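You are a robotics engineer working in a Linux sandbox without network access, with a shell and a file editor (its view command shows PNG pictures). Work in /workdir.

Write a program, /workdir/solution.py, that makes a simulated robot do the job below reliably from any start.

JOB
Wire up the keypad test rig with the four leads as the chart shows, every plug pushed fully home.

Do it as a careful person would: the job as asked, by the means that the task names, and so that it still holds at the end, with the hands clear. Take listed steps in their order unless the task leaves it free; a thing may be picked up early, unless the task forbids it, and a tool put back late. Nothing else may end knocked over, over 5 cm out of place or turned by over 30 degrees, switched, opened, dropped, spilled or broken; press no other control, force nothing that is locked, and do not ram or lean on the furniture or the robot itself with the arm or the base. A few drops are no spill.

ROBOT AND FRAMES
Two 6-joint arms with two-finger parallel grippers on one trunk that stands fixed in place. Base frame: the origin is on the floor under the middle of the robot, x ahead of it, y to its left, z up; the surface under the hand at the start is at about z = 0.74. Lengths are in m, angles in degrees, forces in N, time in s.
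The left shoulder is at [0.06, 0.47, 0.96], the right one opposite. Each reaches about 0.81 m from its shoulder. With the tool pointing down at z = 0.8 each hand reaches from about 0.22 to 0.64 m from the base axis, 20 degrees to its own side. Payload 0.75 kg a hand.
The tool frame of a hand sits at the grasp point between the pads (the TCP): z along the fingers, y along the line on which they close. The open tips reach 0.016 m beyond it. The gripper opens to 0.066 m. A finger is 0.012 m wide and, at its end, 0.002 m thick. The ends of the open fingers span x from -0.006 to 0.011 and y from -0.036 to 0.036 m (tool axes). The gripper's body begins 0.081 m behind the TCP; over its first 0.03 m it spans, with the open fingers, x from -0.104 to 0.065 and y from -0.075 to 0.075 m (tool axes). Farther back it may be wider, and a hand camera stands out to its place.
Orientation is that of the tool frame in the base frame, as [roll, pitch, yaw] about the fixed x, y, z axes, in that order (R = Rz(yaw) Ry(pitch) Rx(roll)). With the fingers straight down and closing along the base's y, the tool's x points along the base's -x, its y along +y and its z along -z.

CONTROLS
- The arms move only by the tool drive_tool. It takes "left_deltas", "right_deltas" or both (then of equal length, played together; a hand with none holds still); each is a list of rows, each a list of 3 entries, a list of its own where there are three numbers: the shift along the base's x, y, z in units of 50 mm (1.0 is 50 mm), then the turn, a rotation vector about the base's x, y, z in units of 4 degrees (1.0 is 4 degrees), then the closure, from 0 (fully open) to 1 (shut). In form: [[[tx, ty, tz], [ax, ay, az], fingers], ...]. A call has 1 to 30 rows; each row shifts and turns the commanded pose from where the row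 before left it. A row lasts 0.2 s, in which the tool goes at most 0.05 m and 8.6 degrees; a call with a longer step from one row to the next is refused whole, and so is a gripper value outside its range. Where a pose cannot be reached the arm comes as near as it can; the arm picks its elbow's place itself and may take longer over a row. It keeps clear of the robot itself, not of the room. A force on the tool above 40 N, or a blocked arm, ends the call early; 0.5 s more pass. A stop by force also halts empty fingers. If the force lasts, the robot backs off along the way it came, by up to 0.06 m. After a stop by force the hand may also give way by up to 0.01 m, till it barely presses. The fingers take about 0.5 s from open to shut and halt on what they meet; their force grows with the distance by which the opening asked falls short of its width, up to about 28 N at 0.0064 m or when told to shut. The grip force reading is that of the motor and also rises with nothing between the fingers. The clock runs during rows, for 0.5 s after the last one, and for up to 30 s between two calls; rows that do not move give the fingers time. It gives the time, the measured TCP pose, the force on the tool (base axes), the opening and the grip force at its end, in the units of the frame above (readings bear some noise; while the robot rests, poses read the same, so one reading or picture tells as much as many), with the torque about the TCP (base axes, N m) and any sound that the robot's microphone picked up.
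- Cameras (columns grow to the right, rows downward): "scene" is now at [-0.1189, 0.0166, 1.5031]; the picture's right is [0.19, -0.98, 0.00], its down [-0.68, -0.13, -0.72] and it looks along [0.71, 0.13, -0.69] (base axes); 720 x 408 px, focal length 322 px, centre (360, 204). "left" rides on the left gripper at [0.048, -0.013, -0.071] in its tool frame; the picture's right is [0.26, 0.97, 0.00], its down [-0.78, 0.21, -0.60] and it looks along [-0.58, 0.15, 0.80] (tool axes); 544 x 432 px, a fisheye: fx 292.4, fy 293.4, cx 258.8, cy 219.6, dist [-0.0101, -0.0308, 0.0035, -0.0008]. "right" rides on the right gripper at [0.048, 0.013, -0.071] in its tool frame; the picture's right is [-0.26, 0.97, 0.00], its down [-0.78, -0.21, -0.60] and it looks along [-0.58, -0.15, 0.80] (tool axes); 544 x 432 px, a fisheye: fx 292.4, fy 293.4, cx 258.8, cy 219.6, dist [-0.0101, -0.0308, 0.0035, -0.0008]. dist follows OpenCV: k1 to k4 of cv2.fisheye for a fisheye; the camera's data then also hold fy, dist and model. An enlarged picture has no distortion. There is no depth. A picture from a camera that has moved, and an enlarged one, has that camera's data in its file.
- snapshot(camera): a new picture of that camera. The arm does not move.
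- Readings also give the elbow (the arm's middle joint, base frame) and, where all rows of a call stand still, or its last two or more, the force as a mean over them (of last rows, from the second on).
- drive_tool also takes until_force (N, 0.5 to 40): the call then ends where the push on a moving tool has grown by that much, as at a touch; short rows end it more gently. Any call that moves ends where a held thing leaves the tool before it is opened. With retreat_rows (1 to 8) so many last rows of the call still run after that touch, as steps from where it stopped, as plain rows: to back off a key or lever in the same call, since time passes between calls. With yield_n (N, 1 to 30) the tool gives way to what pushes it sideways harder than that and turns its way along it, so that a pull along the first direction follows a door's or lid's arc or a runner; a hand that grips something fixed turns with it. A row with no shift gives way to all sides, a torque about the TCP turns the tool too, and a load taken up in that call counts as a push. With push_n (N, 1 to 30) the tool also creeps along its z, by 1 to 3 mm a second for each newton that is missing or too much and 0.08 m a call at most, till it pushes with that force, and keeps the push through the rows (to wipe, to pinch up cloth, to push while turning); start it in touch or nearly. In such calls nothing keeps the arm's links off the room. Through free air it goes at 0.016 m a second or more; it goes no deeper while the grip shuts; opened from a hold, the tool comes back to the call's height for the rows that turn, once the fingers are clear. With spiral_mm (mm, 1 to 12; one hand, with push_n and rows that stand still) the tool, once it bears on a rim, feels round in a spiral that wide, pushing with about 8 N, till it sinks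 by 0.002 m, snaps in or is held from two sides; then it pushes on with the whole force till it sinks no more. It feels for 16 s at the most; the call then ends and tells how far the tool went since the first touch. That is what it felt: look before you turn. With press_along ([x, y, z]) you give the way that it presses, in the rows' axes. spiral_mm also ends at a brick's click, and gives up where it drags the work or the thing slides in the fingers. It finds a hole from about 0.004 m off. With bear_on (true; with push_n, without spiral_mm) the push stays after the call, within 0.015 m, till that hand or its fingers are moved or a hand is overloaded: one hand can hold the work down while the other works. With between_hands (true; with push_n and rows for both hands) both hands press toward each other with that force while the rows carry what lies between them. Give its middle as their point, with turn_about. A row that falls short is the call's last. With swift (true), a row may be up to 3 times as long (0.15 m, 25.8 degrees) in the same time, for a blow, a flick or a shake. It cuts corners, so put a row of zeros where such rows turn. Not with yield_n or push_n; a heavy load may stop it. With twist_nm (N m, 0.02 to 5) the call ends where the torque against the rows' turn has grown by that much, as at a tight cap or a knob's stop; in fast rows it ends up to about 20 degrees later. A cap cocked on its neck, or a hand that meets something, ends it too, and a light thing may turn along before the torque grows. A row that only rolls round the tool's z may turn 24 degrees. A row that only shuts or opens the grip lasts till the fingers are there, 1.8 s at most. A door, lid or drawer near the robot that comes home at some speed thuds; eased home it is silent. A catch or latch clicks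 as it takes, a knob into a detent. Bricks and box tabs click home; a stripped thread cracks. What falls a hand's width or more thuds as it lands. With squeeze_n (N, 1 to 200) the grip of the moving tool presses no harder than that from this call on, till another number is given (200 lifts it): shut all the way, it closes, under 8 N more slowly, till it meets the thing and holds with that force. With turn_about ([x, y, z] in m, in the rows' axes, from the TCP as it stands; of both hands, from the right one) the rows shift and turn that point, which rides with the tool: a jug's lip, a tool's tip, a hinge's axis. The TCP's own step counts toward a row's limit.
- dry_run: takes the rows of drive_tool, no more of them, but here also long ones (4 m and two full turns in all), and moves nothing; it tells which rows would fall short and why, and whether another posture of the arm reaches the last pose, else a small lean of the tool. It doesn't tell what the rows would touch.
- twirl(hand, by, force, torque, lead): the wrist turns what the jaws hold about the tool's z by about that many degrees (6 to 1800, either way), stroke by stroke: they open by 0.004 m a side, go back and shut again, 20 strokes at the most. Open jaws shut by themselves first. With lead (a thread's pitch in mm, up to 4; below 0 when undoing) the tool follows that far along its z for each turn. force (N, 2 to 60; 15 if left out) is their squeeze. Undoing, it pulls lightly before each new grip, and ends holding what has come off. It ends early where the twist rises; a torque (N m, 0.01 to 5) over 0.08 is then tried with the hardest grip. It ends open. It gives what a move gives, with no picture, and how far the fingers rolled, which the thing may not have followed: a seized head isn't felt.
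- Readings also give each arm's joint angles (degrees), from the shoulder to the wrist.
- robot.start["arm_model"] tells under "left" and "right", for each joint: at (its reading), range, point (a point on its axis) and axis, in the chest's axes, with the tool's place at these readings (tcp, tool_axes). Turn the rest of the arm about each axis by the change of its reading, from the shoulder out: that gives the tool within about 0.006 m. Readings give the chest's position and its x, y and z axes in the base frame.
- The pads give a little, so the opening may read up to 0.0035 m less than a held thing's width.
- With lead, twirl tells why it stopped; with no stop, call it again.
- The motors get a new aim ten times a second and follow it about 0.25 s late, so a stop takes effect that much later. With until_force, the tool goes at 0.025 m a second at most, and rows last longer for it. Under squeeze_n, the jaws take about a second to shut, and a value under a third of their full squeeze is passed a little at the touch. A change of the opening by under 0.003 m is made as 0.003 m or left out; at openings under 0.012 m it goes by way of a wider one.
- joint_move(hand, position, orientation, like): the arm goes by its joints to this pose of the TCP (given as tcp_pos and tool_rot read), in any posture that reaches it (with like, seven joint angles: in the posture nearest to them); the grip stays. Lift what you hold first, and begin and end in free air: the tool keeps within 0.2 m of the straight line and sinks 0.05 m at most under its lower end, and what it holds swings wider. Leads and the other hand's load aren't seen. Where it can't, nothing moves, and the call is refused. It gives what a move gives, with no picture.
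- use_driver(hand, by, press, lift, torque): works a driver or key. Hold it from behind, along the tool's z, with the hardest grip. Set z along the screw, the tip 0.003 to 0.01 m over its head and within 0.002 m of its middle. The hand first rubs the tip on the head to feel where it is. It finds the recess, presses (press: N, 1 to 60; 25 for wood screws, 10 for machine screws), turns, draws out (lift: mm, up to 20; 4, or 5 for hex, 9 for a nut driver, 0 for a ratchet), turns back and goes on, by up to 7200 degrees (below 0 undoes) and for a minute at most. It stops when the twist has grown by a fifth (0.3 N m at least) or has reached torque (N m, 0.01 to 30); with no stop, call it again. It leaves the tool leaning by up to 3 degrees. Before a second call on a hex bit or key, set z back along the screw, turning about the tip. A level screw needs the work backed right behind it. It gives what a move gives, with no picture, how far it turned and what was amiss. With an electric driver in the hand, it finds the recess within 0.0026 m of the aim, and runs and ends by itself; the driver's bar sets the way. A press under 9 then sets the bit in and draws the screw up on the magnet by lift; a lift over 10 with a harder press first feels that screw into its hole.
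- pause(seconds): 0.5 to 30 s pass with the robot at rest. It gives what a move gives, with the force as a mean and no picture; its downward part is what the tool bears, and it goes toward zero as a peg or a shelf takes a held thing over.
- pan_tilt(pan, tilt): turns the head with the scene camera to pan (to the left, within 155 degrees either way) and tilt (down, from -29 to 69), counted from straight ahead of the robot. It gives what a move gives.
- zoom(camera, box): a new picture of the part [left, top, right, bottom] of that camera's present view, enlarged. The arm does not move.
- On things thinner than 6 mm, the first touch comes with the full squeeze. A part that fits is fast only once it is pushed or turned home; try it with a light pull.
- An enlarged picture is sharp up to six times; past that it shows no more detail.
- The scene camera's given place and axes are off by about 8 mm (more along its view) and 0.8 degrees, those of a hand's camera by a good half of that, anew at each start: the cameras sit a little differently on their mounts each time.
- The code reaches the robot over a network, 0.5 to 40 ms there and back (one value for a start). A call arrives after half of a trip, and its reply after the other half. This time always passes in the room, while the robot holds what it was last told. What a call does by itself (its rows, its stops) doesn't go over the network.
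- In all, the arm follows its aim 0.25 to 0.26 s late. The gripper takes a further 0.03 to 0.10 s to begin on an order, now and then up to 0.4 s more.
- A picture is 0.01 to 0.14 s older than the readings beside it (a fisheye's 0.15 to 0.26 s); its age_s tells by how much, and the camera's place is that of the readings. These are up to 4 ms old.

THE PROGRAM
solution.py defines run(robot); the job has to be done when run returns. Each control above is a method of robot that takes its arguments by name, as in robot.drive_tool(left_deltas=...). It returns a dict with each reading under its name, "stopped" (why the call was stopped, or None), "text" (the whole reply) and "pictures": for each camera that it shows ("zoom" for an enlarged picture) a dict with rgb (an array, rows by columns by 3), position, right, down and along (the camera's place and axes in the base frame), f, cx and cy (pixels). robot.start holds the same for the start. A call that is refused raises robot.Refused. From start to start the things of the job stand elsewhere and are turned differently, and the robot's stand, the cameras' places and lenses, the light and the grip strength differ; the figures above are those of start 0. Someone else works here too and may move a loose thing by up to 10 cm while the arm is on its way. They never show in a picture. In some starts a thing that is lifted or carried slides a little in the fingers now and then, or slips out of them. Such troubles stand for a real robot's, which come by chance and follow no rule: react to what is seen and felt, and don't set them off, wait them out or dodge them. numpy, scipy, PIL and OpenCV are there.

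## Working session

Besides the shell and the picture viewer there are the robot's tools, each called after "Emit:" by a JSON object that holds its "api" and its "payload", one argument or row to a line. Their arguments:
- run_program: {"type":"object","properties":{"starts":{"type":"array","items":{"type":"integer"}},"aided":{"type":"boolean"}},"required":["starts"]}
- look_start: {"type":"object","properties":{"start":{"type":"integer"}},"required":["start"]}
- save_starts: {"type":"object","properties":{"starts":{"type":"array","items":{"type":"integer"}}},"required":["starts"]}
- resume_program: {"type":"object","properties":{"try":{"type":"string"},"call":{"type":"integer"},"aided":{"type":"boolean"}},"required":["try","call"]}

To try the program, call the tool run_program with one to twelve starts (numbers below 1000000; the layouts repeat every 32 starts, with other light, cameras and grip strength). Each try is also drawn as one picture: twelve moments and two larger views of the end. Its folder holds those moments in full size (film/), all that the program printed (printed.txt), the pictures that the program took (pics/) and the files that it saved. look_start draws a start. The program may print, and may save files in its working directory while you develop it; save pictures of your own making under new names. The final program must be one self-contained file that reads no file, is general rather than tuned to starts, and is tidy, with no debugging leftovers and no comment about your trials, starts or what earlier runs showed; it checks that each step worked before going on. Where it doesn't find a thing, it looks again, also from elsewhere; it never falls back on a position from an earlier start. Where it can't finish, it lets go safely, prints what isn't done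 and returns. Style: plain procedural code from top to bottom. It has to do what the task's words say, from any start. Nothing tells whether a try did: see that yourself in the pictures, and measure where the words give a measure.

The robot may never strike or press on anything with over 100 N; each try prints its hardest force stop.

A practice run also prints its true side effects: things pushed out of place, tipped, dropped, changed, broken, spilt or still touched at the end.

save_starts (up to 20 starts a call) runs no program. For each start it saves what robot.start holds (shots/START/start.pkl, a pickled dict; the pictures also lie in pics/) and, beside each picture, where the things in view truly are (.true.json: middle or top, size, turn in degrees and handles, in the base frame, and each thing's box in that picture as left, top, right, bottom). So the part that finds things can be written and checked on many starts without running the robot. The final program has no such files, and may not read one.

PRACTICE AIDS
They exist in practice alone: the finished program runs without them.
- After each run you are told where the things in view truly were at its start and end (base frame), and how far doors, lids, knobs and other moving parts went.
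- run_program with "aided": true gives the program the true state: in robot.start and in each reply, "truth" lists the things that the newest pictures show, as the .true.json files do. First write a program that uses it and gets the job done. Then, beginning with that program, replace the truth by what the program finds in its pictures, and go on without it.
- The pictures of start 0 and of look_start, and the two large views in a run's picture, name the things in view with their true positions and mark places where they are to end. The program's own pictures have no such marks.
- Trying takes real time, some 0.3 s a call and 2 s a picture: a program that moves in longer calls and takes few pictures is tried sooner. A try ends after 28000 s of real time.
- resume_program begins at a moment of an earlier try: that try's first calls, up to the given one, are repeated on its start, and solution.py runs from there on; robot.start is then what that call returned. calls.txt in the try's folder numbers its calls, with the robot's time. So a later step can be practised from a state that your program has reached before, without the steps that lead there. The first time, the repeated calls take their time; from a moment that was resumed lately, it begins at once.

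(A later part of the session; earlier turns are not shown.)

```bash
cd /workdir/dev; cat p2_rig.py p2b_bench.py
```

```text
from p1_vision import *

# Rig frame: origin on the fixture's front, midway along its row of sockets; x into the boxes, z up.
SOCKET_HEIGHT = 0.045
SOCKETS = {"A": 0.328, "B": 0.276, "C": 0.224, "TRIG": 0.172, "ROWS": 0.078, "COLS": 0.026,
           "START": -0.026, "LAMP": -0.078, "5 V": -0.169, "12 V": -0.221}
SOCKET_RADIUS = {"TRIG": 0.0022, "START": 0.0022, "LAMP": 0.0034, "5 V": 0.0034, "12 V": 0.0034}
# Middle, width, top, paint, ink, and the print (text, left, right, top, bottom in mm from the middle).
BOXES = [
    (0.250, 0.230, 0.079, (155, 158, 150), (35, 35, 33),
     [("MATRIX", -70.2, -5, 73.2, 60.8), ("TESTER", 0.4, 70.1, 73.2, 60.8), ("", -57.5, 57.5, 54.4, 34.1),
      ("A", -83, -73, 27.5, 16.6), ("B", -30.7, -20.8, 27.5, 16.6), ("C", 21, 30.8, 27.5, 16.6),
      ("TRIG", 60.2, 95.3, 27.5, 16.6)]),
    (0.0, 0.230, 0.056, (45, 78, 120), (200, 200, 195),
     [("KEYPAD", -77.9, -5.3, 49, 35.6), ("FIXTURE", 1.6, 78.2, 49, 35.6), ("ROWS", -98.7, -56.7, 27.3, 16.7),
      ("COLS", -46.3, -5.3, 27.5, 16.5), ("START", 5.1, 47.6, 27.1, 17.1), ("LAMP", 57.5, 99.4, 27.5, 16.5)]),
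    (-0.195, 0.120, 0.067, (52, 52, 54), (200, 200, 195),
     [("LAMP", -49.2, -10.1, 57.4, 46.5), ("SUPPLY", -5.7, 49.2, 57.4, 46.5), ("5", -37.3, -29.4, 27.5, 16.3),
      ("V", -24.9, -14.6, 27.5, 16.3), ("12", 11.1, 27.4, 27.5, 16.1), ("V", 31.9, 42.2, 27.5, 16.1)]),
]
BOX_DEPTH = 0.13
TEXEL = 0.0005
FACE_CORNER = np.array([0.415, 0.125])
FACE_SIZE = (420, 1440)
# Places of the sockets on the chart, in widths of its blue panel from that panel's middle.
CHART_DOTS = [-1.445, -1.22, -0.99, -0.76, -0.342, -0.116, 0.116, 0.342, 0.74, 0.973]


def texel(y, z):
    return (FACE_CORNER - [y, z]) / TEXEL


def face_point(texels):
    texels = np.asarray(texels, float)
    return np.concatenate([np.zeros_like(texels[..., :1]), FACE_CORNER - texels * TEXEL], -1)


def face_view(picture, rig):
    """The picture as it falls on the plane of the box fronts; rig is the rig's pose in the camera."""
    rows, columns = np.mgrid[:FACE_SIZE[0], :FACE_SIZE[1]]
    return sample(picture["rgb"], project(picture, apply(rig, face_point(np.stack([columns, rows], -1)))))


def detail(rgb, blur=1.0):
    grey = np.log(cv2.cvtColor(rgb, cv2.COLOR_RGB2GRAY).astype(np.float32) + 25)
    return cv2.GaussianBlur(grey, (0, 0), blur) - cv2.GaussianBlur(grey, (0, 0), 6)


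def sketch_faces():
    """A drawing of the three box fronts, and the patches (column, row, half width, half height) with print."""
    fine = 4
    image = np.full((FACE_SIZE[0] * fine, FACE_SIZE[1] * fine, 3), (120, 115, 98), np.uint8)
    patches = []

    def at(y, z):
        return tuple(int(v) for v in np.round((texel(y, z) + 0.5) * fine))

    for middle, width, lid, paint, ink, words in BOXES:
        cv2.rectangle(image, at(middle + width / 2, lid), at(middle - width / 2, -SOCKET_HEIGHT), paint, -1)
        for text, left, right, top, bottom in words:
            (u0, v0), (u1, v1) = at(middle - left / 1000, top / 1000), at(middle - right / 1000, bottom / 1000)
            glyphs = np.zeros((160, 700), np.uint8) if text else np.ones((1, 1), np.uint8)
            if text:
                cv2.putText(glyphs, text, (20, 120), cv2.FONT_HERSHEY_SIMPLEX, 4, 1, 15)
            x, y, w, h = cv2.boundingRect(glyphs)
            image[v0:v1, u0:u1][cv2.resize(glyphs[y:y + h, x:x + w], (u1 - u0, v1 - v0)) > 0] = ink
            patches.append(np.array([u0 + u1, v0 + v1, u1 - u0 + 8 * fine, v1 - v0 + 8 * fine]) // (2 * fine))
    for name, y in SOCKETS.items():
        for rim, paint in ((0.0007, (150, 150, 145)), (0.0, (35, 33, 28))):
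            if name in SOCKET_RADIUS:
                cv2.circle(image, at(y, 0), round((SOCKET_RADIUS[name] + rim) / TEXEL * fine), paint, -1)
            else:
                cv2.rectangle(image, at(y + 0.0064 + rim, 0.0044 + rim), at(y - 0.0064 - rim, -0.0044 - rim), paint, -1)
        patches.append(np.array([*np.round(texel(y, 0)), *((12, 12) if name in SOCKET_RADIUS else (19, 15))], int))
    return cv2.resize(image, FACE_SIZE[::-1], interpolation=cv2.INTER_AREA), np.array(patches)


def likeness(seen, known, patch, reach):
    """How well a patch of the known face fits the seen one, for each shift up to reach texels."""
    u, v, w, h = patch
    window = cv2.getRectSubPix(seen, (int(2 * (w + reach) + 1), int(2 * (h + reach) + 1)), (float(u), float(v)))
    window = window + np.random.default_rng(0).normal(0, 0.002, window.shape).astype(np.float32)
    return cv2.matchTemplate(window, known[v - h:v + h + 1, u - w:u + w + 1], cv2.TM_CCOEFF_NORMED)


def peak(scores):
    """Height of the highest point and its offset from the middle; height 0 if it lies on the border."""
    _, best, _, (u, v) = cv2.minMaxLoc(scores)
    if not (0 < u < scores.shape[1] - 1 and 0 < v < scores.shape[0] - 1):
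        return 0.0, np.zeros(2)
    fraction = [0.5 * (a - b) / min(a - 2 * best + b, -1e-9)
                for a, b in ((scores[v, u - 1], scores[v, u + 1]), (scores[v - 1, u], scores[v + 1, u]))]
    return best, np.array([u, v]) + fraction - (np.array(scores.shape[::-1]) - 1) / 2


def match_face(picture, rig, known, patches, reach, least, blur):
    """Points of the rig that the picture shows, with their pixels."""
    height, width = picture["rgb"].shape[:2]
    pixels = project(picture, apply(rig, face_point(patches[:, :2])))
    patches = patches[((pixels > 0) & (pixels < [width, height])).all(1)]
    seen = detail(face_view(picture, rig), blur)
    maps = [likeness(seen, known, patch, reach) for patch in patches]
    if reach > 20 and maps:
        votes = sum(cv2.dilate(np.maximum(m - 0.5, 0) ** 2, np.ones((7, 7))) for m in maps)
        u, v = cv2.minMaxLoc(cv2.GaussianBlur(votes, (0, 0), 3))[3]
        near = np.hypot(*(np.mgrid[:2 * reach + 1, :2 * reach + 1] - np.array([v, u])[:, None, None])) < 12
        maps = [m - np.float32(0.5) * ~near for m in maps]
    peaks = [peak(m) for m in maps]
    found = [(patch[:2], patch[:2] + shift) for patch, (best, shift) in zip(patches, peaks) if best > least]
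    found = np.reshape(found, (-1, 2, 2))
    return face_point(found[:, 0]), project(picture, apply(rig, face_point(found[:, 1])))


def fit_faces(pictures, guess, sigma, known, patches, reaches, least, blur=1.0):
    """Pose of the rig in a camera from the print on the box fronts, and the rig's points that agree with it."""
    step = np.zeros(6)

    def pose(trial):
        return frame(turn(trial[:3]), trial[3:]) @ guess

    for reach in reaches:
        matches = [match_face(picture, pose(step), known, patches, reach, least, blur) for picture in pictures]
        points = np.vstack([m[0] for m in matches])
        if len(points) < 3:
            return guess, points[:0]

        def miss(trial):
            return np.vstack([(project(picture, apply(pose(trial), p)) - pixels) / picture["f"]
                              * np.linalg.norm(apply(guess, p), axis=1, keepdims=True)
                              for picture, (p, pixels) in zip(pictures, matches)])

        soft = 0.0002 + 0.00004 * reach

        def costs(trial):
            misses = miss(trial).ravel() / soft
            return np.r_[np.sign(misses) * np.sqrt(np.log1p(misses ** 2)) * 1.5, trial / sigma]

        step = least_squares(costs, step, x_scale=[0.02] * 3 + [0.002] * 3).x
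    return pose(step), points[np.linalg.norm(miss(step), axis=1) < 0.0008]


def spot_rig(picture, sketch):
    """Rough place of the rig in the base frame from a wide picture, and how well it fits."""
    (u0, v0), (u1, v1) = texel(0.375, 0.08).astype(int), texel(-0.265, -0.05).astype(int)
    shrink = 6
    drawing = cv2.resize(sketch[v0:v1, u0:u1], None, fx=1 / shrink, fy=1 / shrink, interpolation=cv2.INTER_AREA)
    camera = camera_pose(picture)
    best, place = 0.0, None
    for x in np.arange(0.34, 0.72, 0.02):
        rows, columns = np.mgrid[-12:drawing.shape[0] + 12, :480] * TEXEL * shrink
        top = TABLE_Z + SOCKET_HEIGHT + face_point([u0, v0])[2]
        plane = np.stack([np.full(rows.shape, x), 0.8 - columns, top - rows], -1)
        view = sample(picture["rgb"], project(picture, apply(inverse(camera), plane)))
        _, score, _, (u, v) = cv2.minMaxLoc(cv2.matchTemplate(view, drawing, cv2.TM_CCOEFF_NORMED))
        if score > best:
            ray = plane[v, u] - face_point([u0, v0]) - camera[:3, 3]
            best, place = score, camera[:3, 3] + ray * (TABLE_Z + SOCKET_HEIGHT - camera[2, 3]) / ray[2]
    return place, best


def chart_wiring(picture, rig):
    """The two sockets that the chart joins with each colour, or None if it can't be read."""
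    rows, columns = np.mgrid[-200:100, -300:300] * 0.001
    plane = np.stack([0.28 - 0.26 * rows, 0.04 - columns, 0.21 - 0.97 * rows], -1)
    view = sample(picture["rgb"], project(picture, apply(rig, plane)))
    paper = np.percentile(view[200:260, 200:400].reshape(-1, 3), 70, axis=0) * [1.02, 1.0, 0.88]
    blue = (colour_score(view, paper, "blue") > 0.4).astype(np.uint8)
    blue = cv2.morphologyEx(cv2.morphologyEx(blue, cv2.MORPH_CLOSE, np.ones((5, 5))), cv2.MORPH_OPEN, np.ones((9, 9)))
    count, _, stats, _ = cv2.connectedComponentsWithStats(blue)
    if count < 2:
        return None
    x, y, w, h, _ = stats[1 + stats[1:, 4].argmax()]
    wiring = {colour: [] for colour in HUES}
    for name, dot in zip(SOCKETS, CHART_DOTS):
        stub = cv2.getRectSubPix(view, (21, 9), (float(x + w * (0.5 + dot)), float(y + h + 0.06 * w)))
        scores = {colour: np.median(colour_score(stub, paper, colour).max(1)) for colour in HUES}
        colour = max(scores, key=scores.get)
        if scores[colour] > 0.4:
            wiring[colour].append(name)
    return wiring if all(len(ends) == 2 for ends in wiring.values()) else None
from p2_rig import *

# The map of the bench has a cell for each mm: rows run back from the box fronts, columns from left to right.
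MAP_CORNER = np.array([0.0, 0.53])
MAP_SIZE = (320, 950)
CELL = 0.001


def map_cell(points):
    """Column and row of points of the rig frame."""
    return ((MAP_CORNER - np.asarray(points)[..., :2]) / CELL)[..., ::-1]


def map_point(column, row):
    """The point of the rig frame, at half a plug's height over the bench, that a cell shows."""
    return np.stack([MAP_CORNER[0] - row * CELL, MAP_CORNER[1] - column * CELL, 0 * row + 0.008 - SOCKET_HEIGHT], -1)


def bench_map(pictures, rig):
    """The bench from above, put together from pictures of one camera; rig is the rig's pose in that camera."""
    points = apply(rig, map_point(*np.mgrid[:MAP_SIZE[0], :MAP_SIZE[1]][::-1]))
    view, best = np.zeros((*MAP_SIZE, 3), np.uint8), np.full(MAP_SIZE, 1.0)
    for picture in pictures:
        pixels = project(picture, points)
        off_centre = np.abs(2 * pixels / picture["rgb"].shape[1::-1] - 1).max(2)
        nearer = off_centre < best
        view[nearer], best[nearer] = sample(picture["rgb"], pixels)[nearer], off_centre[nearer]
    return view


def lead_scores(view, bench):
    scores = {colour: colour_score(cv2.GaussianBlur(view, (0, 0), 0.7), bench, colour) for colour in HUES}
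    strongest = np.max(list(scores.values()), axis=0)
    for score in scores.values():
        score[(score < strongest) | (view.max(2) < 0.3 * max(bench))] = 0
        score[:5] = 0
    return scores


def find_plugs(score, colour):
    """Poses in the rig frame of up to two plugs that lie on the bench, with how well each shows."""
    lead = np.clip((score - 0.15) / 0.4, 0, 1)
    rows, columns = np.mgrid[-30:31, -30:31] * CELL
    half = PLUGS[colour]["half"][0]
    headings = np.radians(np.arange(0, 360, 10))
    fits = []
    for heading in headings:
        along = -rows * np.cos(heading) - columns * np.sin(heading)
        across = np.abs(rows * np.sin(heading) - columns * np.cos(heading))
        zones = [(0.55, (np.abs(along) < 0.012) & (across < half - 0.001) & (across > 0.002)),
                 (0.2, (np.abs(along) < 0.012) & (across <= 0.002)),
                 (0.25, (along < -0.016) & (along > -0.026) & (across < 0.002)),
                 (-0.4, (np.abs(along) < 0.014) & (across > half + 0.004) & (across < half + 0.008)),
                 (-0.2, (along < -0.018) & (along > -0.026) & (across > 0.0065) & (across < 0.01)),
                 (-0.4, (along > 0.018) & (along < 0.028) & (across < half))]
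        kernel = sum(weight * zone / zone.sum() for weight, zone in zones).astype(np.float32)
        fits.append(cv2.filter2D(lead, -1, kernel, borderType=cv2.BORDER_CONSTANT))
    fits, plugs = np.array(fits), []
    best = fits.max(0)
    for _ in range(2):
        near_top = np.maximum(fits - best.max() + 0.06, 0)
        _, quality, _, (column, row) = cv2.minMaxLoc(best)
        if quality < 0.55:
            break
        k, r, c = np.nonzero(near_top)
        same = ((np.hypot(r - row, c - column) < 8) & (np.cos(headings[k] - headings[fits[:, row, column].argmax()]) > 0))
        weight = near_top[k, r, c] * same
        axes = turn(UP * np.angle(weight @ np.exp(1j * headings[k])))
        middle = map_point(weight @ c / weight.sum(), weight @ r / weight.sum())
        plugs.append((frame(axes, middle + axes[:, 0] * BODY / 2), quality))
        cv2.circle(best, (column, row), 16, 0.0, -1)
    return plugs
```

```bash
cd /workdir/dev; cat p3_motion.py p4_setup.py
```

```text
from p2b_bench import *

OPEN_GAP = 0.066
FINGERS_DOWN = np.diag([-1.0, 1.0, -1.0])
JOINTS = [0, 1, 3, 4, 5, 6]
STIFFNESS = np.array([115, 210, 300, 50, 50, 40])  # N m / rad
SHOULDER = np.array([0.06, 0.47, 0.96])
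ARM_LENGTH = 0.606
WRIST = np.array([0.0, 0.0, -0.2])  # in the tool frame
AHEAD = np.array([1.0, 0.0, 0.0])
state = {}


def call(control, **arguments):
    reply = getattr(state["robot"], control)(**arguments)
    state["calls"] = state.get("calls", 0) + 1  # DEV
    if "truth" in reply and reply.get("pictures"): state["truth"] = reply["truth"]  # DEV
    if "left_tcp_pos" in reply:
        state["reading"] = reply
    return reply


def read_pose(hand="left"):
    reading = state["reading"]
    return frame(Rotation.from_euler("xyz", reading[hand + "_tool_rot"], degrees=True).as_matrix(),
                 reading[hand + "_tcp_pos"])


def as_read(pose, bias):
    """What the arm reads when the tool is at a pose of the rig frame; bias holds the turn and the shift between them."""
    return frame(bias[:3, :3] @ pose[:3, :3], pose[:3, 3] + bias[:3, 3])


def tool_pose():
    """The tool in the rig frame."""
    pose, bias = read_pose(), state["bias"]
    return frame(bias[:3, :3].T @ pose[:3, :3], pose[:3, 3] - bias[:3, 3])


def learn_bias(pose):
    """Sets the bias from the pose in the rig frame at which the tool is seen to be."""
    read = read_pose()
    state["bias"] = frame(read[:3, :3] @ pose[:3, :3].T, read[:3, 3] - pose[:3, 3])


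def hand_camera():
    return tool_pose() @ inverse(state["mount"])


def tool_force(): return np.array(state["reading"]["left_contact_force"])  # DEV
def finger_gap():
    return state["reading"]["left_finger_gap"]


def jacobian():
    """Shift (m) and turn (rad) of the tool for a rad of each joint."""
    model, angles = state["robot"].start["arm_model"]["left"], state["reading"]["left_joint angles"]
    link, axes, points = frame(np.eye(3), state["reading"]["chest position"]), [], []
    for joint in JOINTS:
        axis, point = np.array(model["axis"][joint]), np.array(model["point"][joint])
        axes.append(link[:3, :3] @ axis)
        points.append(apply(link, point))
        swing = turn(axis * np.radians(angles[joint] - model["at"][joint]))
        link = link @ frame(swing, point - swing @ point)
    return np.vstack([np.cross(axes, apply(link, model["tcp"]) - points).T, np.transpose(axes)])


def wind_up(load):
    """How far the command has to lie beyond the tool for the soft joints to put this force and torque on it."""
    matrix = jacobian()
    return matrix @ (matrix.T @ load / STIFFNESS)


def difference(start, goal):
    return np.r_[goal[:3, 3] - start[:3, 3], turn_vector(goal[:3, :3] @ start[:3, :3].T)]


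def shifted(pose, shift):
    return frame(pose[:3, :3], pose[:3, 3] + shift)


def aim(heading, tilt, roll=0.0):
    """Tool axes with the fingers tilted toward a heading and closing across it (degrees)."""
    return Rotation.from_euler("ZXY", [heading, roll, -tilt], degrees=True).as_matrix() @ FINGERS_DOWN


def aim_angles(pose, around=0.0):
    """Heading, tilt and roll of the tool, with the heading within half a turn of a given one."""
    heading, roll, tilt = Rotation.from_matrix(pose[:3, :3] @ FINGERS_DOWN).as_euler("ZXY", degrees=True)
    return np.array([(heading - around + 180) % 360 - 180 + around, -tilt, roll])


def posture(pose):
    """Bearing and distance of the wrist from the shoulder, and how far the tool bends down from the forearm."""
    x, y, z = offset = apply(pose, WRIST) - SHOULDER
    radius, distance = np.hypot(x, y), np.linalg.norm(offset)
    forearm = np.arccos(min(1.0, distance / ARM_LENGTH)) - np.arctan2(z, radius)
    tool = np.arctan2(-pose[2, 2], pose[:2, 2] @ offset[:2] / radius)
    return np.degrees(np.arctan2(y, x)), distance, np.degrees(tool - forearm)


def path(start, goal, pace):
    """Poses up to the goal, at most pace metres apart; the tilt gives way where the wrist would stretch and flip."""
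    first, last = (aim_angles(pose, posture(pose)[0]) for pose in (start, goal))
    count = int(max(np.linalg.norm(goal[:3, 3] - start[:3, 3]) / pace, np.abs(last - first).sum() / 6)) + 1
    poses = []
    for share in np.arange(1, count + 1) / count:
        angles, place = first + share * (last - first), start[:3, 3] + share * (goal[:3, 3] - start[:3, 3])
        while angles[1] > 0 and posture(frame(aim(*angles), place))[2] < 5:
            angles[1] -= 1
        poses.append(frame(aim(*angles), place))
    return poses


def drive(steps, hand="left", **options):
    """Plays steps (shift in m, turn in rad) with the hand's present closure."""
    rows = []
    for step in np.array(steps, float):
        parts = int(max(np.linalg.norm(step[:3]) / 0.045, np.degrees(np.linalg.norm(step[3:])) / 8)) + 1
        rows += [[(step[:3] / parts / 0.05).tolist(), (np.degrees(step[3:]) / parts / 4).tolist(), state["closure"]]] * parts
    for first in range(0, len(rows), 30):
        reply = call("drive_tool", **{hand + "_deltas": rows[first:first + 30]}, **options)
        if reply["stopped"]:
            debug("STOP", reply["stopped"][:90])
            break
    return reply


def rest(rows):
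    return [np.zeros(6)] * rows


def travel(*goals, pace=0.025, hand="left"):
    """Moves the hand through poses of the base frame, reckoned from its reading; tells whether nothing stopped it."""
    poses = [read_pose(hand)]
    for goal in goals:
        poses += path(poses[-1], goal, pace)
    return not drive(list(map(difference, poses, poses[1:])) + rest(1), hand)["stopped"]


def move(*goals, pace=0.025):
    """The same for poses of the rig frame."""
    return travel(*(as_read(goal, state["bias"]) for goal in goals), pace=pace)


def relax():
    """Takes the command back to where the tool no longer presses on anything."""
    for _ in range(5):
        force = np.array(state["reading"]["left_contact_force"])
        if np.linalg.norm(force) > 7:
            drive([wind_up(np.r_[0.15 * force, 0, 0, 0])] * 3 + rest(1))


def want_gap(gap):
    state["closure"] = float(np.clip(1 - gap / OPEN_GAP, 0, 1))


def set_gap(gap):
    want_gap(gap)
    drive(rest(3))


def close_up(camera, point, half):
    """An enlarged picture that shows half metres around a point given in the camera's axes."""
    lens = state["lens"][camera]
    size = np.array(lens["rgb"].shape[1::-1])
    extent = lens["f"] * half / np.linalg.norm(point) * (size / size[1] if camera == "scene" else np.ones(2))
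    extent = np.minimum(extent * max(1.0, size[0] / 12 / extent[0]), size / 2)
    middle = np.clip(project(lens, point), extent, size - extent)
    return call("zoom", camera=camera, box=np.r_[middle - extent, middle + extent].round(1).tolist())["pictures"]["zoom"]
from p3_motion import *

PARKED = {"left": frame(aim(0, 0), [0.24, 0.50, 1.0]), "right": frame(aim(0, 0), [0.26, -0.38, 1.0])}
REACH = 0.578


def grasp_pose(tilt, swing=0.0, roll=0.0):
    """The tool in the frame of a plug on the bench, with the fingers' lower corners down at the bench."""
    rotation = aim(swing, tilt, roll)
    return frame(rotation, [-0.014, 0, 0] + aim(swing, 0, roll) @ [0.006, 0, 0.006] - rotation @ [0.007, 0, 0.016])


def calibrate():
    """Finds how the hand's camera sits to its fingertips, and the colour of the bench in that camera."""
    nominal = state["mount"]
    for place in ([0.27, 0.40, 0.90], [0.30, 0.35, 0.90], [0.27, 0.30, 0.92]):
        want_gap(0.04)
        travel(frame(aim(0, 0), place))
        picture = close_up("left", apply(nominal, [0, 0, 0.008]), 0.045)
        rgb = picture["rgb"].astype(np.float32)
        bench = np.median(rgb[100:220, 140:400].reshape(-1, 3), axis=0)
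        dark = np.clip(3 - 4 * rgb.mean(2) / bench.mean(), 0, 1).astype(np.float32)
        shape = finger_shape(finger_gap())
        guess, _ = spot_shape(picture, dark, shape, nominal)
        mount, share = fit_shape(picture, dark, shape, guess, np.array([0.005] * 3 + [0.01] * 3),
                                 (0.005, 0.003, 0.0015, 0.0008, 0.0005))
        debug("mount", share, (inverse(nominal) @ mount)[:3, 3] * 1000, bench)
        if share > 0.6:
            state["mount"], state["bench"]["left"] = mount, bench
            return True
    return False


def survey_rig():
    """Finds the boxes, learns their fronts and reads the chart, all with the head's camera."""
    sketch, patches = sketch_faces()
    for pan, tilt in ((12, 46), (0, 42), (25, 44), (-20, 44), (45, 44)):
        call("pan_tilt", pan=pan, tilt=tilt)
        wide = state["lens"]["scene"] = call("snapshot", camera="scene")["pictures"]["scene"]
        place, likely = spot_rig(wide, sketch)
        if likely < 0.5:
            continue
        guess = inverse(camera_pose(wide)) @ frame(np.eye(3), place)
        pictures = [close_up("scene", apply(guess, [0, box[0], 0.02]), 0.095) for box in BOXES]
        seen, points = fit_faces(pictures, guess, np.full(6, 0.03), detail(sketch, 1.6), patches, (40, 12, 5, 4), 0.5, 1.6)
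        if len(points) < 0.8 * len(patches):
            continue
        wiring = chart_wiring(close_up("scene", apply(seen, [0.28, 0.04, 0.23]), 0.2), seen)
        if wiring is None:
            continue
        face = face_view(pictures[0], seen)
        for picture, (middle, width, *_) in list(zip(pictures, BOXES))[1:]:
            column = int(texel(middle + width / 2 + 0.01, 0)[0])
            face[:, column:] = face_view(picture, seen)[:, column:]
        known = detail(face)
        printed = np.zeros(FACE_SIZE, np.uint8)
        for u, v, w, h in patches[:-len(SOCKETS)]:
            printed[v - h + 4:v + h - 3, u - w + 4:u + w - 3] = 1
        corners = cv2.goodFeaturesToTrack(known, 400, 0.02, 9, mask=printed, blockSize=9).reshape(-1, 2)
        marks = np.vstack([np.hstack([corners.astype(int), np.full((len(corners), 2), 10)]), patches[-len(SOCKETS):]])
        sockets = {name: face_point(patch[:2] + peak(likeness(known, detail(sketch), patch, 3))[1])
                   for name, patch in zip(SOCKETS, patches[-len(SOCKETS):])}
        floor = np.stack(np.meshgrid(np.arange(-0.25, -0.03, 0.01), np.arange(-0.2, 0.35, 0.01), [-SOCKET_HEIGHT]), -1)
        state["bench"]["scene"] = np.median(sample(wide["rgb"], project(wide, apply(seen, floor[:, :, 0]))), axis=(0, 1))
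        state.update(bias=frame(np.eye(3), place), rig_in_head=seen, face=face, marks=marks, sockets=sockets, wiring=wiring)
        debug("rig", likely, len(points), place * 1000, len(marks), wiring)
        debug("sockets", np.array([sockets[name][1:] - [y, 0] for name, y in SOCKETS.items()]).T * 1000)
        return True
    return False


def seat_pose(name, back, roll):
    """Pose in the rig's frame of a plug whose body lies this far before a socket."""
    return frame(turn([np.radians(roll), 0, 0]), state["sockets"][name] - [back, 0, 0])


def least_roll(name, bias, grasp):
    """How far a round plug has to be rolled for the arm to reach its socket."""
    for roll in range(0, -45, -5):
        if name not in SOCKET_RADIUS or posture(as_read(seat_pose(name, 0, roll) @ grasp, bias))[1] < REACH - 0.008:
            break
    return roll


def best_tilt(name, bias):
    """The tilt of the fingers for a socket: less where the wrist would come near to being stretched."""
    return 26 if posture(as_read(seat_pose(name, 0.04, 0) @ grasp_pose(26), bias))[2] > 10 else 20


def register_sockets():
    """Looks at each socket with the empty hand, to learn the bias of the arm's readings just there."""
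    known = detail(state["face"])
    want_gap(OPEN_GAP)
    state["tilt"] = {name: best_tilt(name, state["bias"]) for name in SOCKETS}
    names = [name for name in SOCKETS if any(name in ends for ends in state["wiring"].values())]
    for name in names:
        grasp = grasp_pose(state["tilt"][name])
        for back, up, reaches in ((0.075, 0.025, (60, 16, 5)), (0.035, 0.0, (24, 8, 4))):
            roll = least_roll(name, state["bias"], grasp)
            move(shifted(seat_pose(name, back, roll) @ grasp, UP * up))
            guess = inverse(hand_camera())
            picture = close_up("left", apply(guess, state["sockets"][name] + [0, 0, 0.015]), 0.09)
            pose, points = fit_faces([picture], guess, np.array([0.05] * 3 + [0.012] * 3), known, state["marks"],
                                     reaches, 0.7)
            if len(points) >= 8:
                learn_bias(inverse(pose) @ state["mount"])
            debug("reg", name, roll, len(points), pp(state["bias"]), state["reading"]["left_joint angles"][4:6], show=(picture, points, pose))
        state["local"][name] = state["bias"]
    move(shifted(tool_pose(), [-0.06, 0, 0.12]))


def begin(robot):
    state.clear()
    state.update(robot=robot, reading=robot.start, closure=0.0, lens=dict(robot.start["pictures"]), bench={}, local={},
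                 seated={}, failures={})
    state["mount"] = inverse(camera_pose(state["lens"]["left"])) @ read_pose()
    travel(PARKED["right"], hand="right")
    if not calibrate():
        return False
    travel(PARKED["left"])
    return survey_rig()
```

```bash
cd /workdir/dev; cat p5_plan.py p6_plug.py
```

```text
from p4_setup import *

BENCH_MIDDLE = -0.14  # x in the rig frame
CABLE_GAP = 0.022
PLATFORM_EDGE, PLATFORM_TOP = 0.18, 0.84
# Rail, camera, motor with wrist, and sensor housing: lower and upper corners in the tool frame.
HAND_BLOCKS = [([-0.02, -0.076, -0.104], [0.032, 0.076, -0.078]), ([0.043, -0.03, -0.095], [0.067, -0.006, -0.071]),
               ([-0.04, -0.04, -0.22], [0.04, 0.04, -0.104]), ([-0.11, -0.022, -0.145], [-0.06, 0.022, -0.105])]


def block_edges(low, high):
    axes = [np.linspace(a, b, int((b - a) / 0.008) + 2) for a, b in zip(low, high)]
    points = np.stack(np.meshgrid(*axes), -1).reshape(-1, 3)
    return points[(np.isclose(points, low) | np.isclose(points, high)).sum(1) >= 2]


@functools.lru_cache(maxsize=None)
def hand_points(gap):
    fingers = [finger_slice(gap, side, back) for side in (-1, 1) for back in np.arange(0, 0.07, 0.0085)]
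    knuckles = ([-0.005, -gap / 2 - 0.036, -0.07], [0.03, gap / 2 + 0.036, -0.03])
    return np.vstack(fingers + [block_edges(*block) for block in HAND_BLOCKS + [knuckles]])


def local_bias(point):
    """The bias of the arm's readings as it was found nearest to a point of the rig frame."""
    return state["local"][min(state["local"], key=lambda name: abs(SOCKETS[name] - point[1]))]


def obstacles():
    """Lower and upper corners, in the rig frame, of the boxes, what stands on them, the wall, the robot and seated plugs."""
    blocks = [([0, middle - width / 2, -1], [BOX_DEPTH, middle + width / 2, lid]) for middle, width, lid, *_ in BOXES]
    blocks += [([0.015, -0.115, -1], [BOX_DEPTH, 0.115, 0.085]), ([-1, 0.54, -1], [1, 1, 1])]
    rig = local_bias([0, 0.1, 0])
    blocks += [([-1, -1, -1], [PLATFORM_EDGE + 0.01 - rig[0, 3], 1, PLATFORM_TOP + 0.01 - rig[2, 3]])]
    blocks += [([-0.05, SOCKETS[name] - 0.008, -0.012], [0, SOCKETS[name] + 0.008, 0.007]) for name in state["seated"]]
    return np.array(blocks)


def usable(tool, gap, blocks):
    """Whether the arm reaches this pose of the rig frame, with the hand clear of everything."""
    pose = as_read(tool, local_bias(tool[:3, 3]))
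    bearing, distance, bend = posture(pose)
    if not (0.17 < distance < REACH - 0.004 and 8 < bend < 117 and abs(aim_angles(pose, bearing)[0] - bearing) < 162):
        return False
    points = apply(tool, hand_points(gap))
    return np.maximum(blocks[:, :1] - points, points - blocks[:, 1:]).max(2).min() > 0.008


def grasp_gap(colour):
    return 2 * PLUGS[colour]["half"][0] + 0.011


def cable_grasp(heading, roll):
    """The tool in the frame of a piece of cable, with the fingers' lower corners at the cable's middle."""
    rotation = aim(heading, 22, roll)
    return frame(rotation, -rotation @ [0.005, 0, 0.016])


def covered(mask, pose, xs, ys):
    """The share of a patch in a pose's plane that a mask of the bench map covers."""
    points = np.stack(np.meshgrid(xs, ys, [0.0]), -1)[:, :, 0]
    return sample(mask, map_cell(apply(pose, points))).mean()


def plan_grasp(colour, plug, tilt, others, blocks):
    """The best way to take a plug so that it can be pushed home: its cost and the tool in the plug's frame."""
    gap = grasp_gap(colour)
    rolls = (0, 8, -8) if PLUGS[colour]["flat"] else (0, 8, -8, 16, -16)
    if covered(others, plug, np.arange(-0.024, -0.003, 0.001), np.arange(-gap / 2 - 0.003, gap / 2 + 0.004, 0.001)) > 0.01:
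        return None
    crossed = covered(others, plug, np.arange(-0.04, 0.014, 0.001), np.arange(-0.004, 0.005, 0.001)) > 0.01
    for swing, roll in sorted(itertools.product((0, 8, -8, 15, -15), rolls), key=lambda pair: np.hypot(*pair)):
        grasp = grasp_pose(tilt, swing, roll)
        if usable(plug @ grasp, gap + 0.006, blocks):
            return np.hypot(swing, roll) / 8 + 2 * crossed, grasp
    return None


def trace_cable(score, plug):
    """Poses along the cable, 0.01 m apart from the plug's sleeve on, each with its x toward the plug."""
    score = cv2.GaussianBlur(score, (0, 0), 1.2)
    point, heading = apply(plug, [-BODY - SLEEVE, 0, 0]), np.arctan2(plug[1, 0], plug[0, 0])
    bends, poses, hidden = np.radians(np.arange(-48, 49, 4)), [], 0
    while len(poses) < 30 and hidden < 3:
        backs = -np.stack([np.cos(heading + bends), np.sin(heading + bends), 0 * bends], -1)
        seen = sample(score, map_cell(point + backs[:, None] * np.array([0.008, 0.01, 0.013])[:, None])).mean(1)
        best = np.argmax(seen - 0.15 * np.abs(bends) + 0.15 * (bends == 0) * (seen.max() < 0.2))
        hidden = hidden + 1 if seen[best] < 0.2 else 0
        point, heading = point + 0.01 * backs[best], heading + bends[best]
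        poses.append(frame(turn(UP * heading), point))
    return poses[:len(poses) - hidden]


def unit(vectors):
    return vectors / np.maximum(np.linalg.norm(vectors, axis=-1, keepdims=True), 1e-9)


def plan_drag(plug, held_at, length, room, then=None):
    """Places to take the held part of a lead, best first, with the cost of where its plug would then lie."""
    goals = np.stack(np.meshgrid(np.arange(-0.22, -0.09, 0.02), np.arange(-0.1, 0.47, 0.02)), -1).reshape(-1, 2)
    goals = np.vstack([goals, held_at[:2]])
    rear, front = (np.tile(apply(plug, [x, 0, 0])[:2], (len(goals), 1)) for x in (-BODY - SLEEVE, 0))
    for start, end in [(held_at[:2], goals)] + ([] if then is None else [(goals, then[:2])]):
        for share in np.linspace(0, 1, 30):
            hand = start + share * (end - start)
            rear = hand + unit(rear - hand) * np.minimum(np.linalg.norm(rear - hand, axis=1, keepdims=True), length)
            front = rear + unit(front - rear) * (BODY + SLEEVE)
    axis = unit(front - rear)
    middle = front - axis * BODY / 2
    rig = local_bias([0, 0.1, 0])
    wrist = middle - 0.09 * axis + rig[:2, 3] - SHOULDER[:2]
    cramped = (np.maximum(middle[:, 0] + 0.11, 0) + np.maximum(max(-0.24, 0.29 - rig[0, 3]) - middle[:, 0], 0)
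               + np.maximum(np.linalg.norm(wrist, axis=1) - REACH + 0.05, 0) + np.maximum(middle[:, 1] - 0.42, 0)
               + 0.2 * np.maximum(-(unit(wrist) * axis).sum(1) - 0.8, 0))
    free = sample(room, map_cell(middle)[None])[0]
    costs = 100 * (cramped + 0.7 * np.maximum(0.035 - free, 0)) + 3 * np.linalg.norm(goals - held_at[:2], axis=1)
    return [(costs[i], np.r_[goals[i], held_at[2]]) for i in np.argsort(costs)]


def plan_tug(colour, plug, scores, others, room, blocks):
    """The best way to pull a plug free by its cable: cost, the cable's pose, the tool in it, and where to take it."""
    anchors = [state["sockets"][name] for name in state["wiring"][colour] if name in state["seated"]]
    ways = sorted(itertools.product((0, 180), (0, 20, -20, 40, -40), (0, 12, -12, 24, -24)),
                  key=lambda way: np.hypot(way[1], 1.5 * way[2]))
    best = None
    for count, cable in list(enumerate(trace_cable(scores[colour], plug), 1))[1::2]:
        length = 0.01 * count
        spare = PLUGS[colour]["cable"] - length
        if spare < 0.12 or covered(others, cable, *[np.arange(-0.015, 0.016, 0.001)] * 2) > 0.005:
            continue
        for end, swing, roll in ways:
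            grasp = cable_grasp(end + swing, roll)
            if usable(cable @ grasp, CABLE_GAP, blocks):
                break
        else:
            continue
        for cost, goal in plan_drag(plug, cable[:3, 3], length, room)[:60]:
            slack = all(np.linalg.norm(goal - anchor) < spare - 0.03 for anchor in anchors)
            far_enough = np.linalg.norm(goal - cable[:3, 3]) > 0.035
            if slack and far_enough and usable(frame(cable[:3, :3], goal) @ grasp, CABLE_GAP, blocks):
                cost += np.hypot(swing, 1.5 * roll) / 20 + 4 * length
                if best is None or cost < best[0]:
                    best = cost, cable, grasp, goal
                break
    return best
from p5_plan import *

TRAVEL_Z = 0.115
CARRY_HEIGHT = 0.075


def finger_cover(gap):
    """Convex parts, in the tool's frame, that take in the fingers and all beside them."""
    return [np.vstack([part, part + [0.002, 0.05 * np.sign(part[0, 1]), 0]]) for parts in finger_shape(gap) for part in parts]


def see_plug(colour, guess, half, sigma, search=True):
    """Looks at a plug with the hand's camera; gives its pose in the rig frame, how well it fits, and the picture."""
    camera = hand_camera()
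    guess = inverse(camera) @ guess
    picture = close_up("left", apply(guess, [-0.012, 0, 0]), half)
    score = colour_score(picture["rgb"], state["bench"]["left"], colour)
    shown, hiding = plug_shape(colour)
    if search:
        guess, _ = spot_shape(picture, score, (shown, hiding), guess)
    hiding += [apply(inverse(guess) @ state["mount"], part) for part in finger_cover(finger_gap() - 0.001)]
    pose, share = fit_shape(picture, score, (shown, hiding), guess, np.array(sigma))
    debug("plug", colour, share, show=(picture, colour, pose))
    return camera @ pose, share, picture


def holds(colour):
    width = 2 * PLUGS[colour]["half"][0]
    return width - 0.0032 < finger_gap() < width + 0.0015


def see_held(colour, held, search=False):
    """The pose in the tool's frame of the plug between the fingers (None if it isn't seen), and the picture."""
    if not holds(colour):
        return None, None
    twist = 0.03 if PLUGS[colour]["flat"] else 0.001
    seen, share, picture = see_plug(colour, tool_pose() @ held, 0.04, [twist, 0.08, 0.03, 0.004, 0.002, 0.004], search)
    held = inverse(tool_pose()) @ seen
    debug("  held", pp(grasp_pose(26) @ held))
    return (held if share > 0.5 else None), picture


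def slopes(rgb):
    """Directions of the edges in a picture, much the same however strong the edges are."""
    grey = cv2.GaussianBlur(np.log(cv2.cvtColor(rgb, cv2.COLOR_RGB2GRAY).astype(np.float32) + 25), (0, 0), 0.8)
    slope = np.stack(np.gradient(grey), -1)
    return slope / np.sqrt((slope ** 2).sum(2, keepdims=True) + 0.04 ** 2)


def match_socket(picture, name, colour, held, reach):
    """Matches what shows of a socket and its label between the fingers; gives the likeness and how far off it is."""
    half = PLUGS[colour]["half"]
    pin = block_edges([0, -half[0], -half[1]], [PLUGS[colour]["pin"], half[0], half[1]])
    pin = pin * [1, 0.8, 0.65] if PLUGS[colour]["flat"] else pin * [1, 0.5, 0.5]
    plug = [apply(held, part) for part in plug_shape(colour)[0] + [pin]]
    hidden = silhouette(picture, finger_cover(finger_gap() - 0.001) + plug, state["mount"])
    u, v = np.round(texel(*state["sockets"][name][1:])).astype(int)
    rows, columns = np.mgrid[v - 70:v + 22, u - 50:u + 50]
    pixels = project(picture, apply(inverse(hand_camera()), face_point(np.stack([columns, rows], -1))))
    shown = cv2.erode(sample(1 - hidden, pixels), np.ones((5, 5))).astype(np.float32)
    seen = slopes(sample(cv2.GaussianBlur(picture["rgb"], (0, 0), 1.8), pixels)) * shown[..., None]
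    known = slopes(state["face"][v - 70 - reach:v + 22 + reach, u - 50 - reach:u + 50 + reach])
    energy = cv2.matchTemplate((known ** 2).sum(2), shown, cv2.TM_CCORR) + 20
    likely, shift = peak(cv2.matchTemplate(known, seen, cv2.TM_CCORR) / np.sqrt(energy * ((seen ** 2).sum() + 20)))
    debug("  socket", likely, shift * TEXEL * 1000, keep=(picture, state["bias"], name, colour, held, hand_camera(), finger_gap()))
    return likely, np.r_[0, shift * TEXEL]
```

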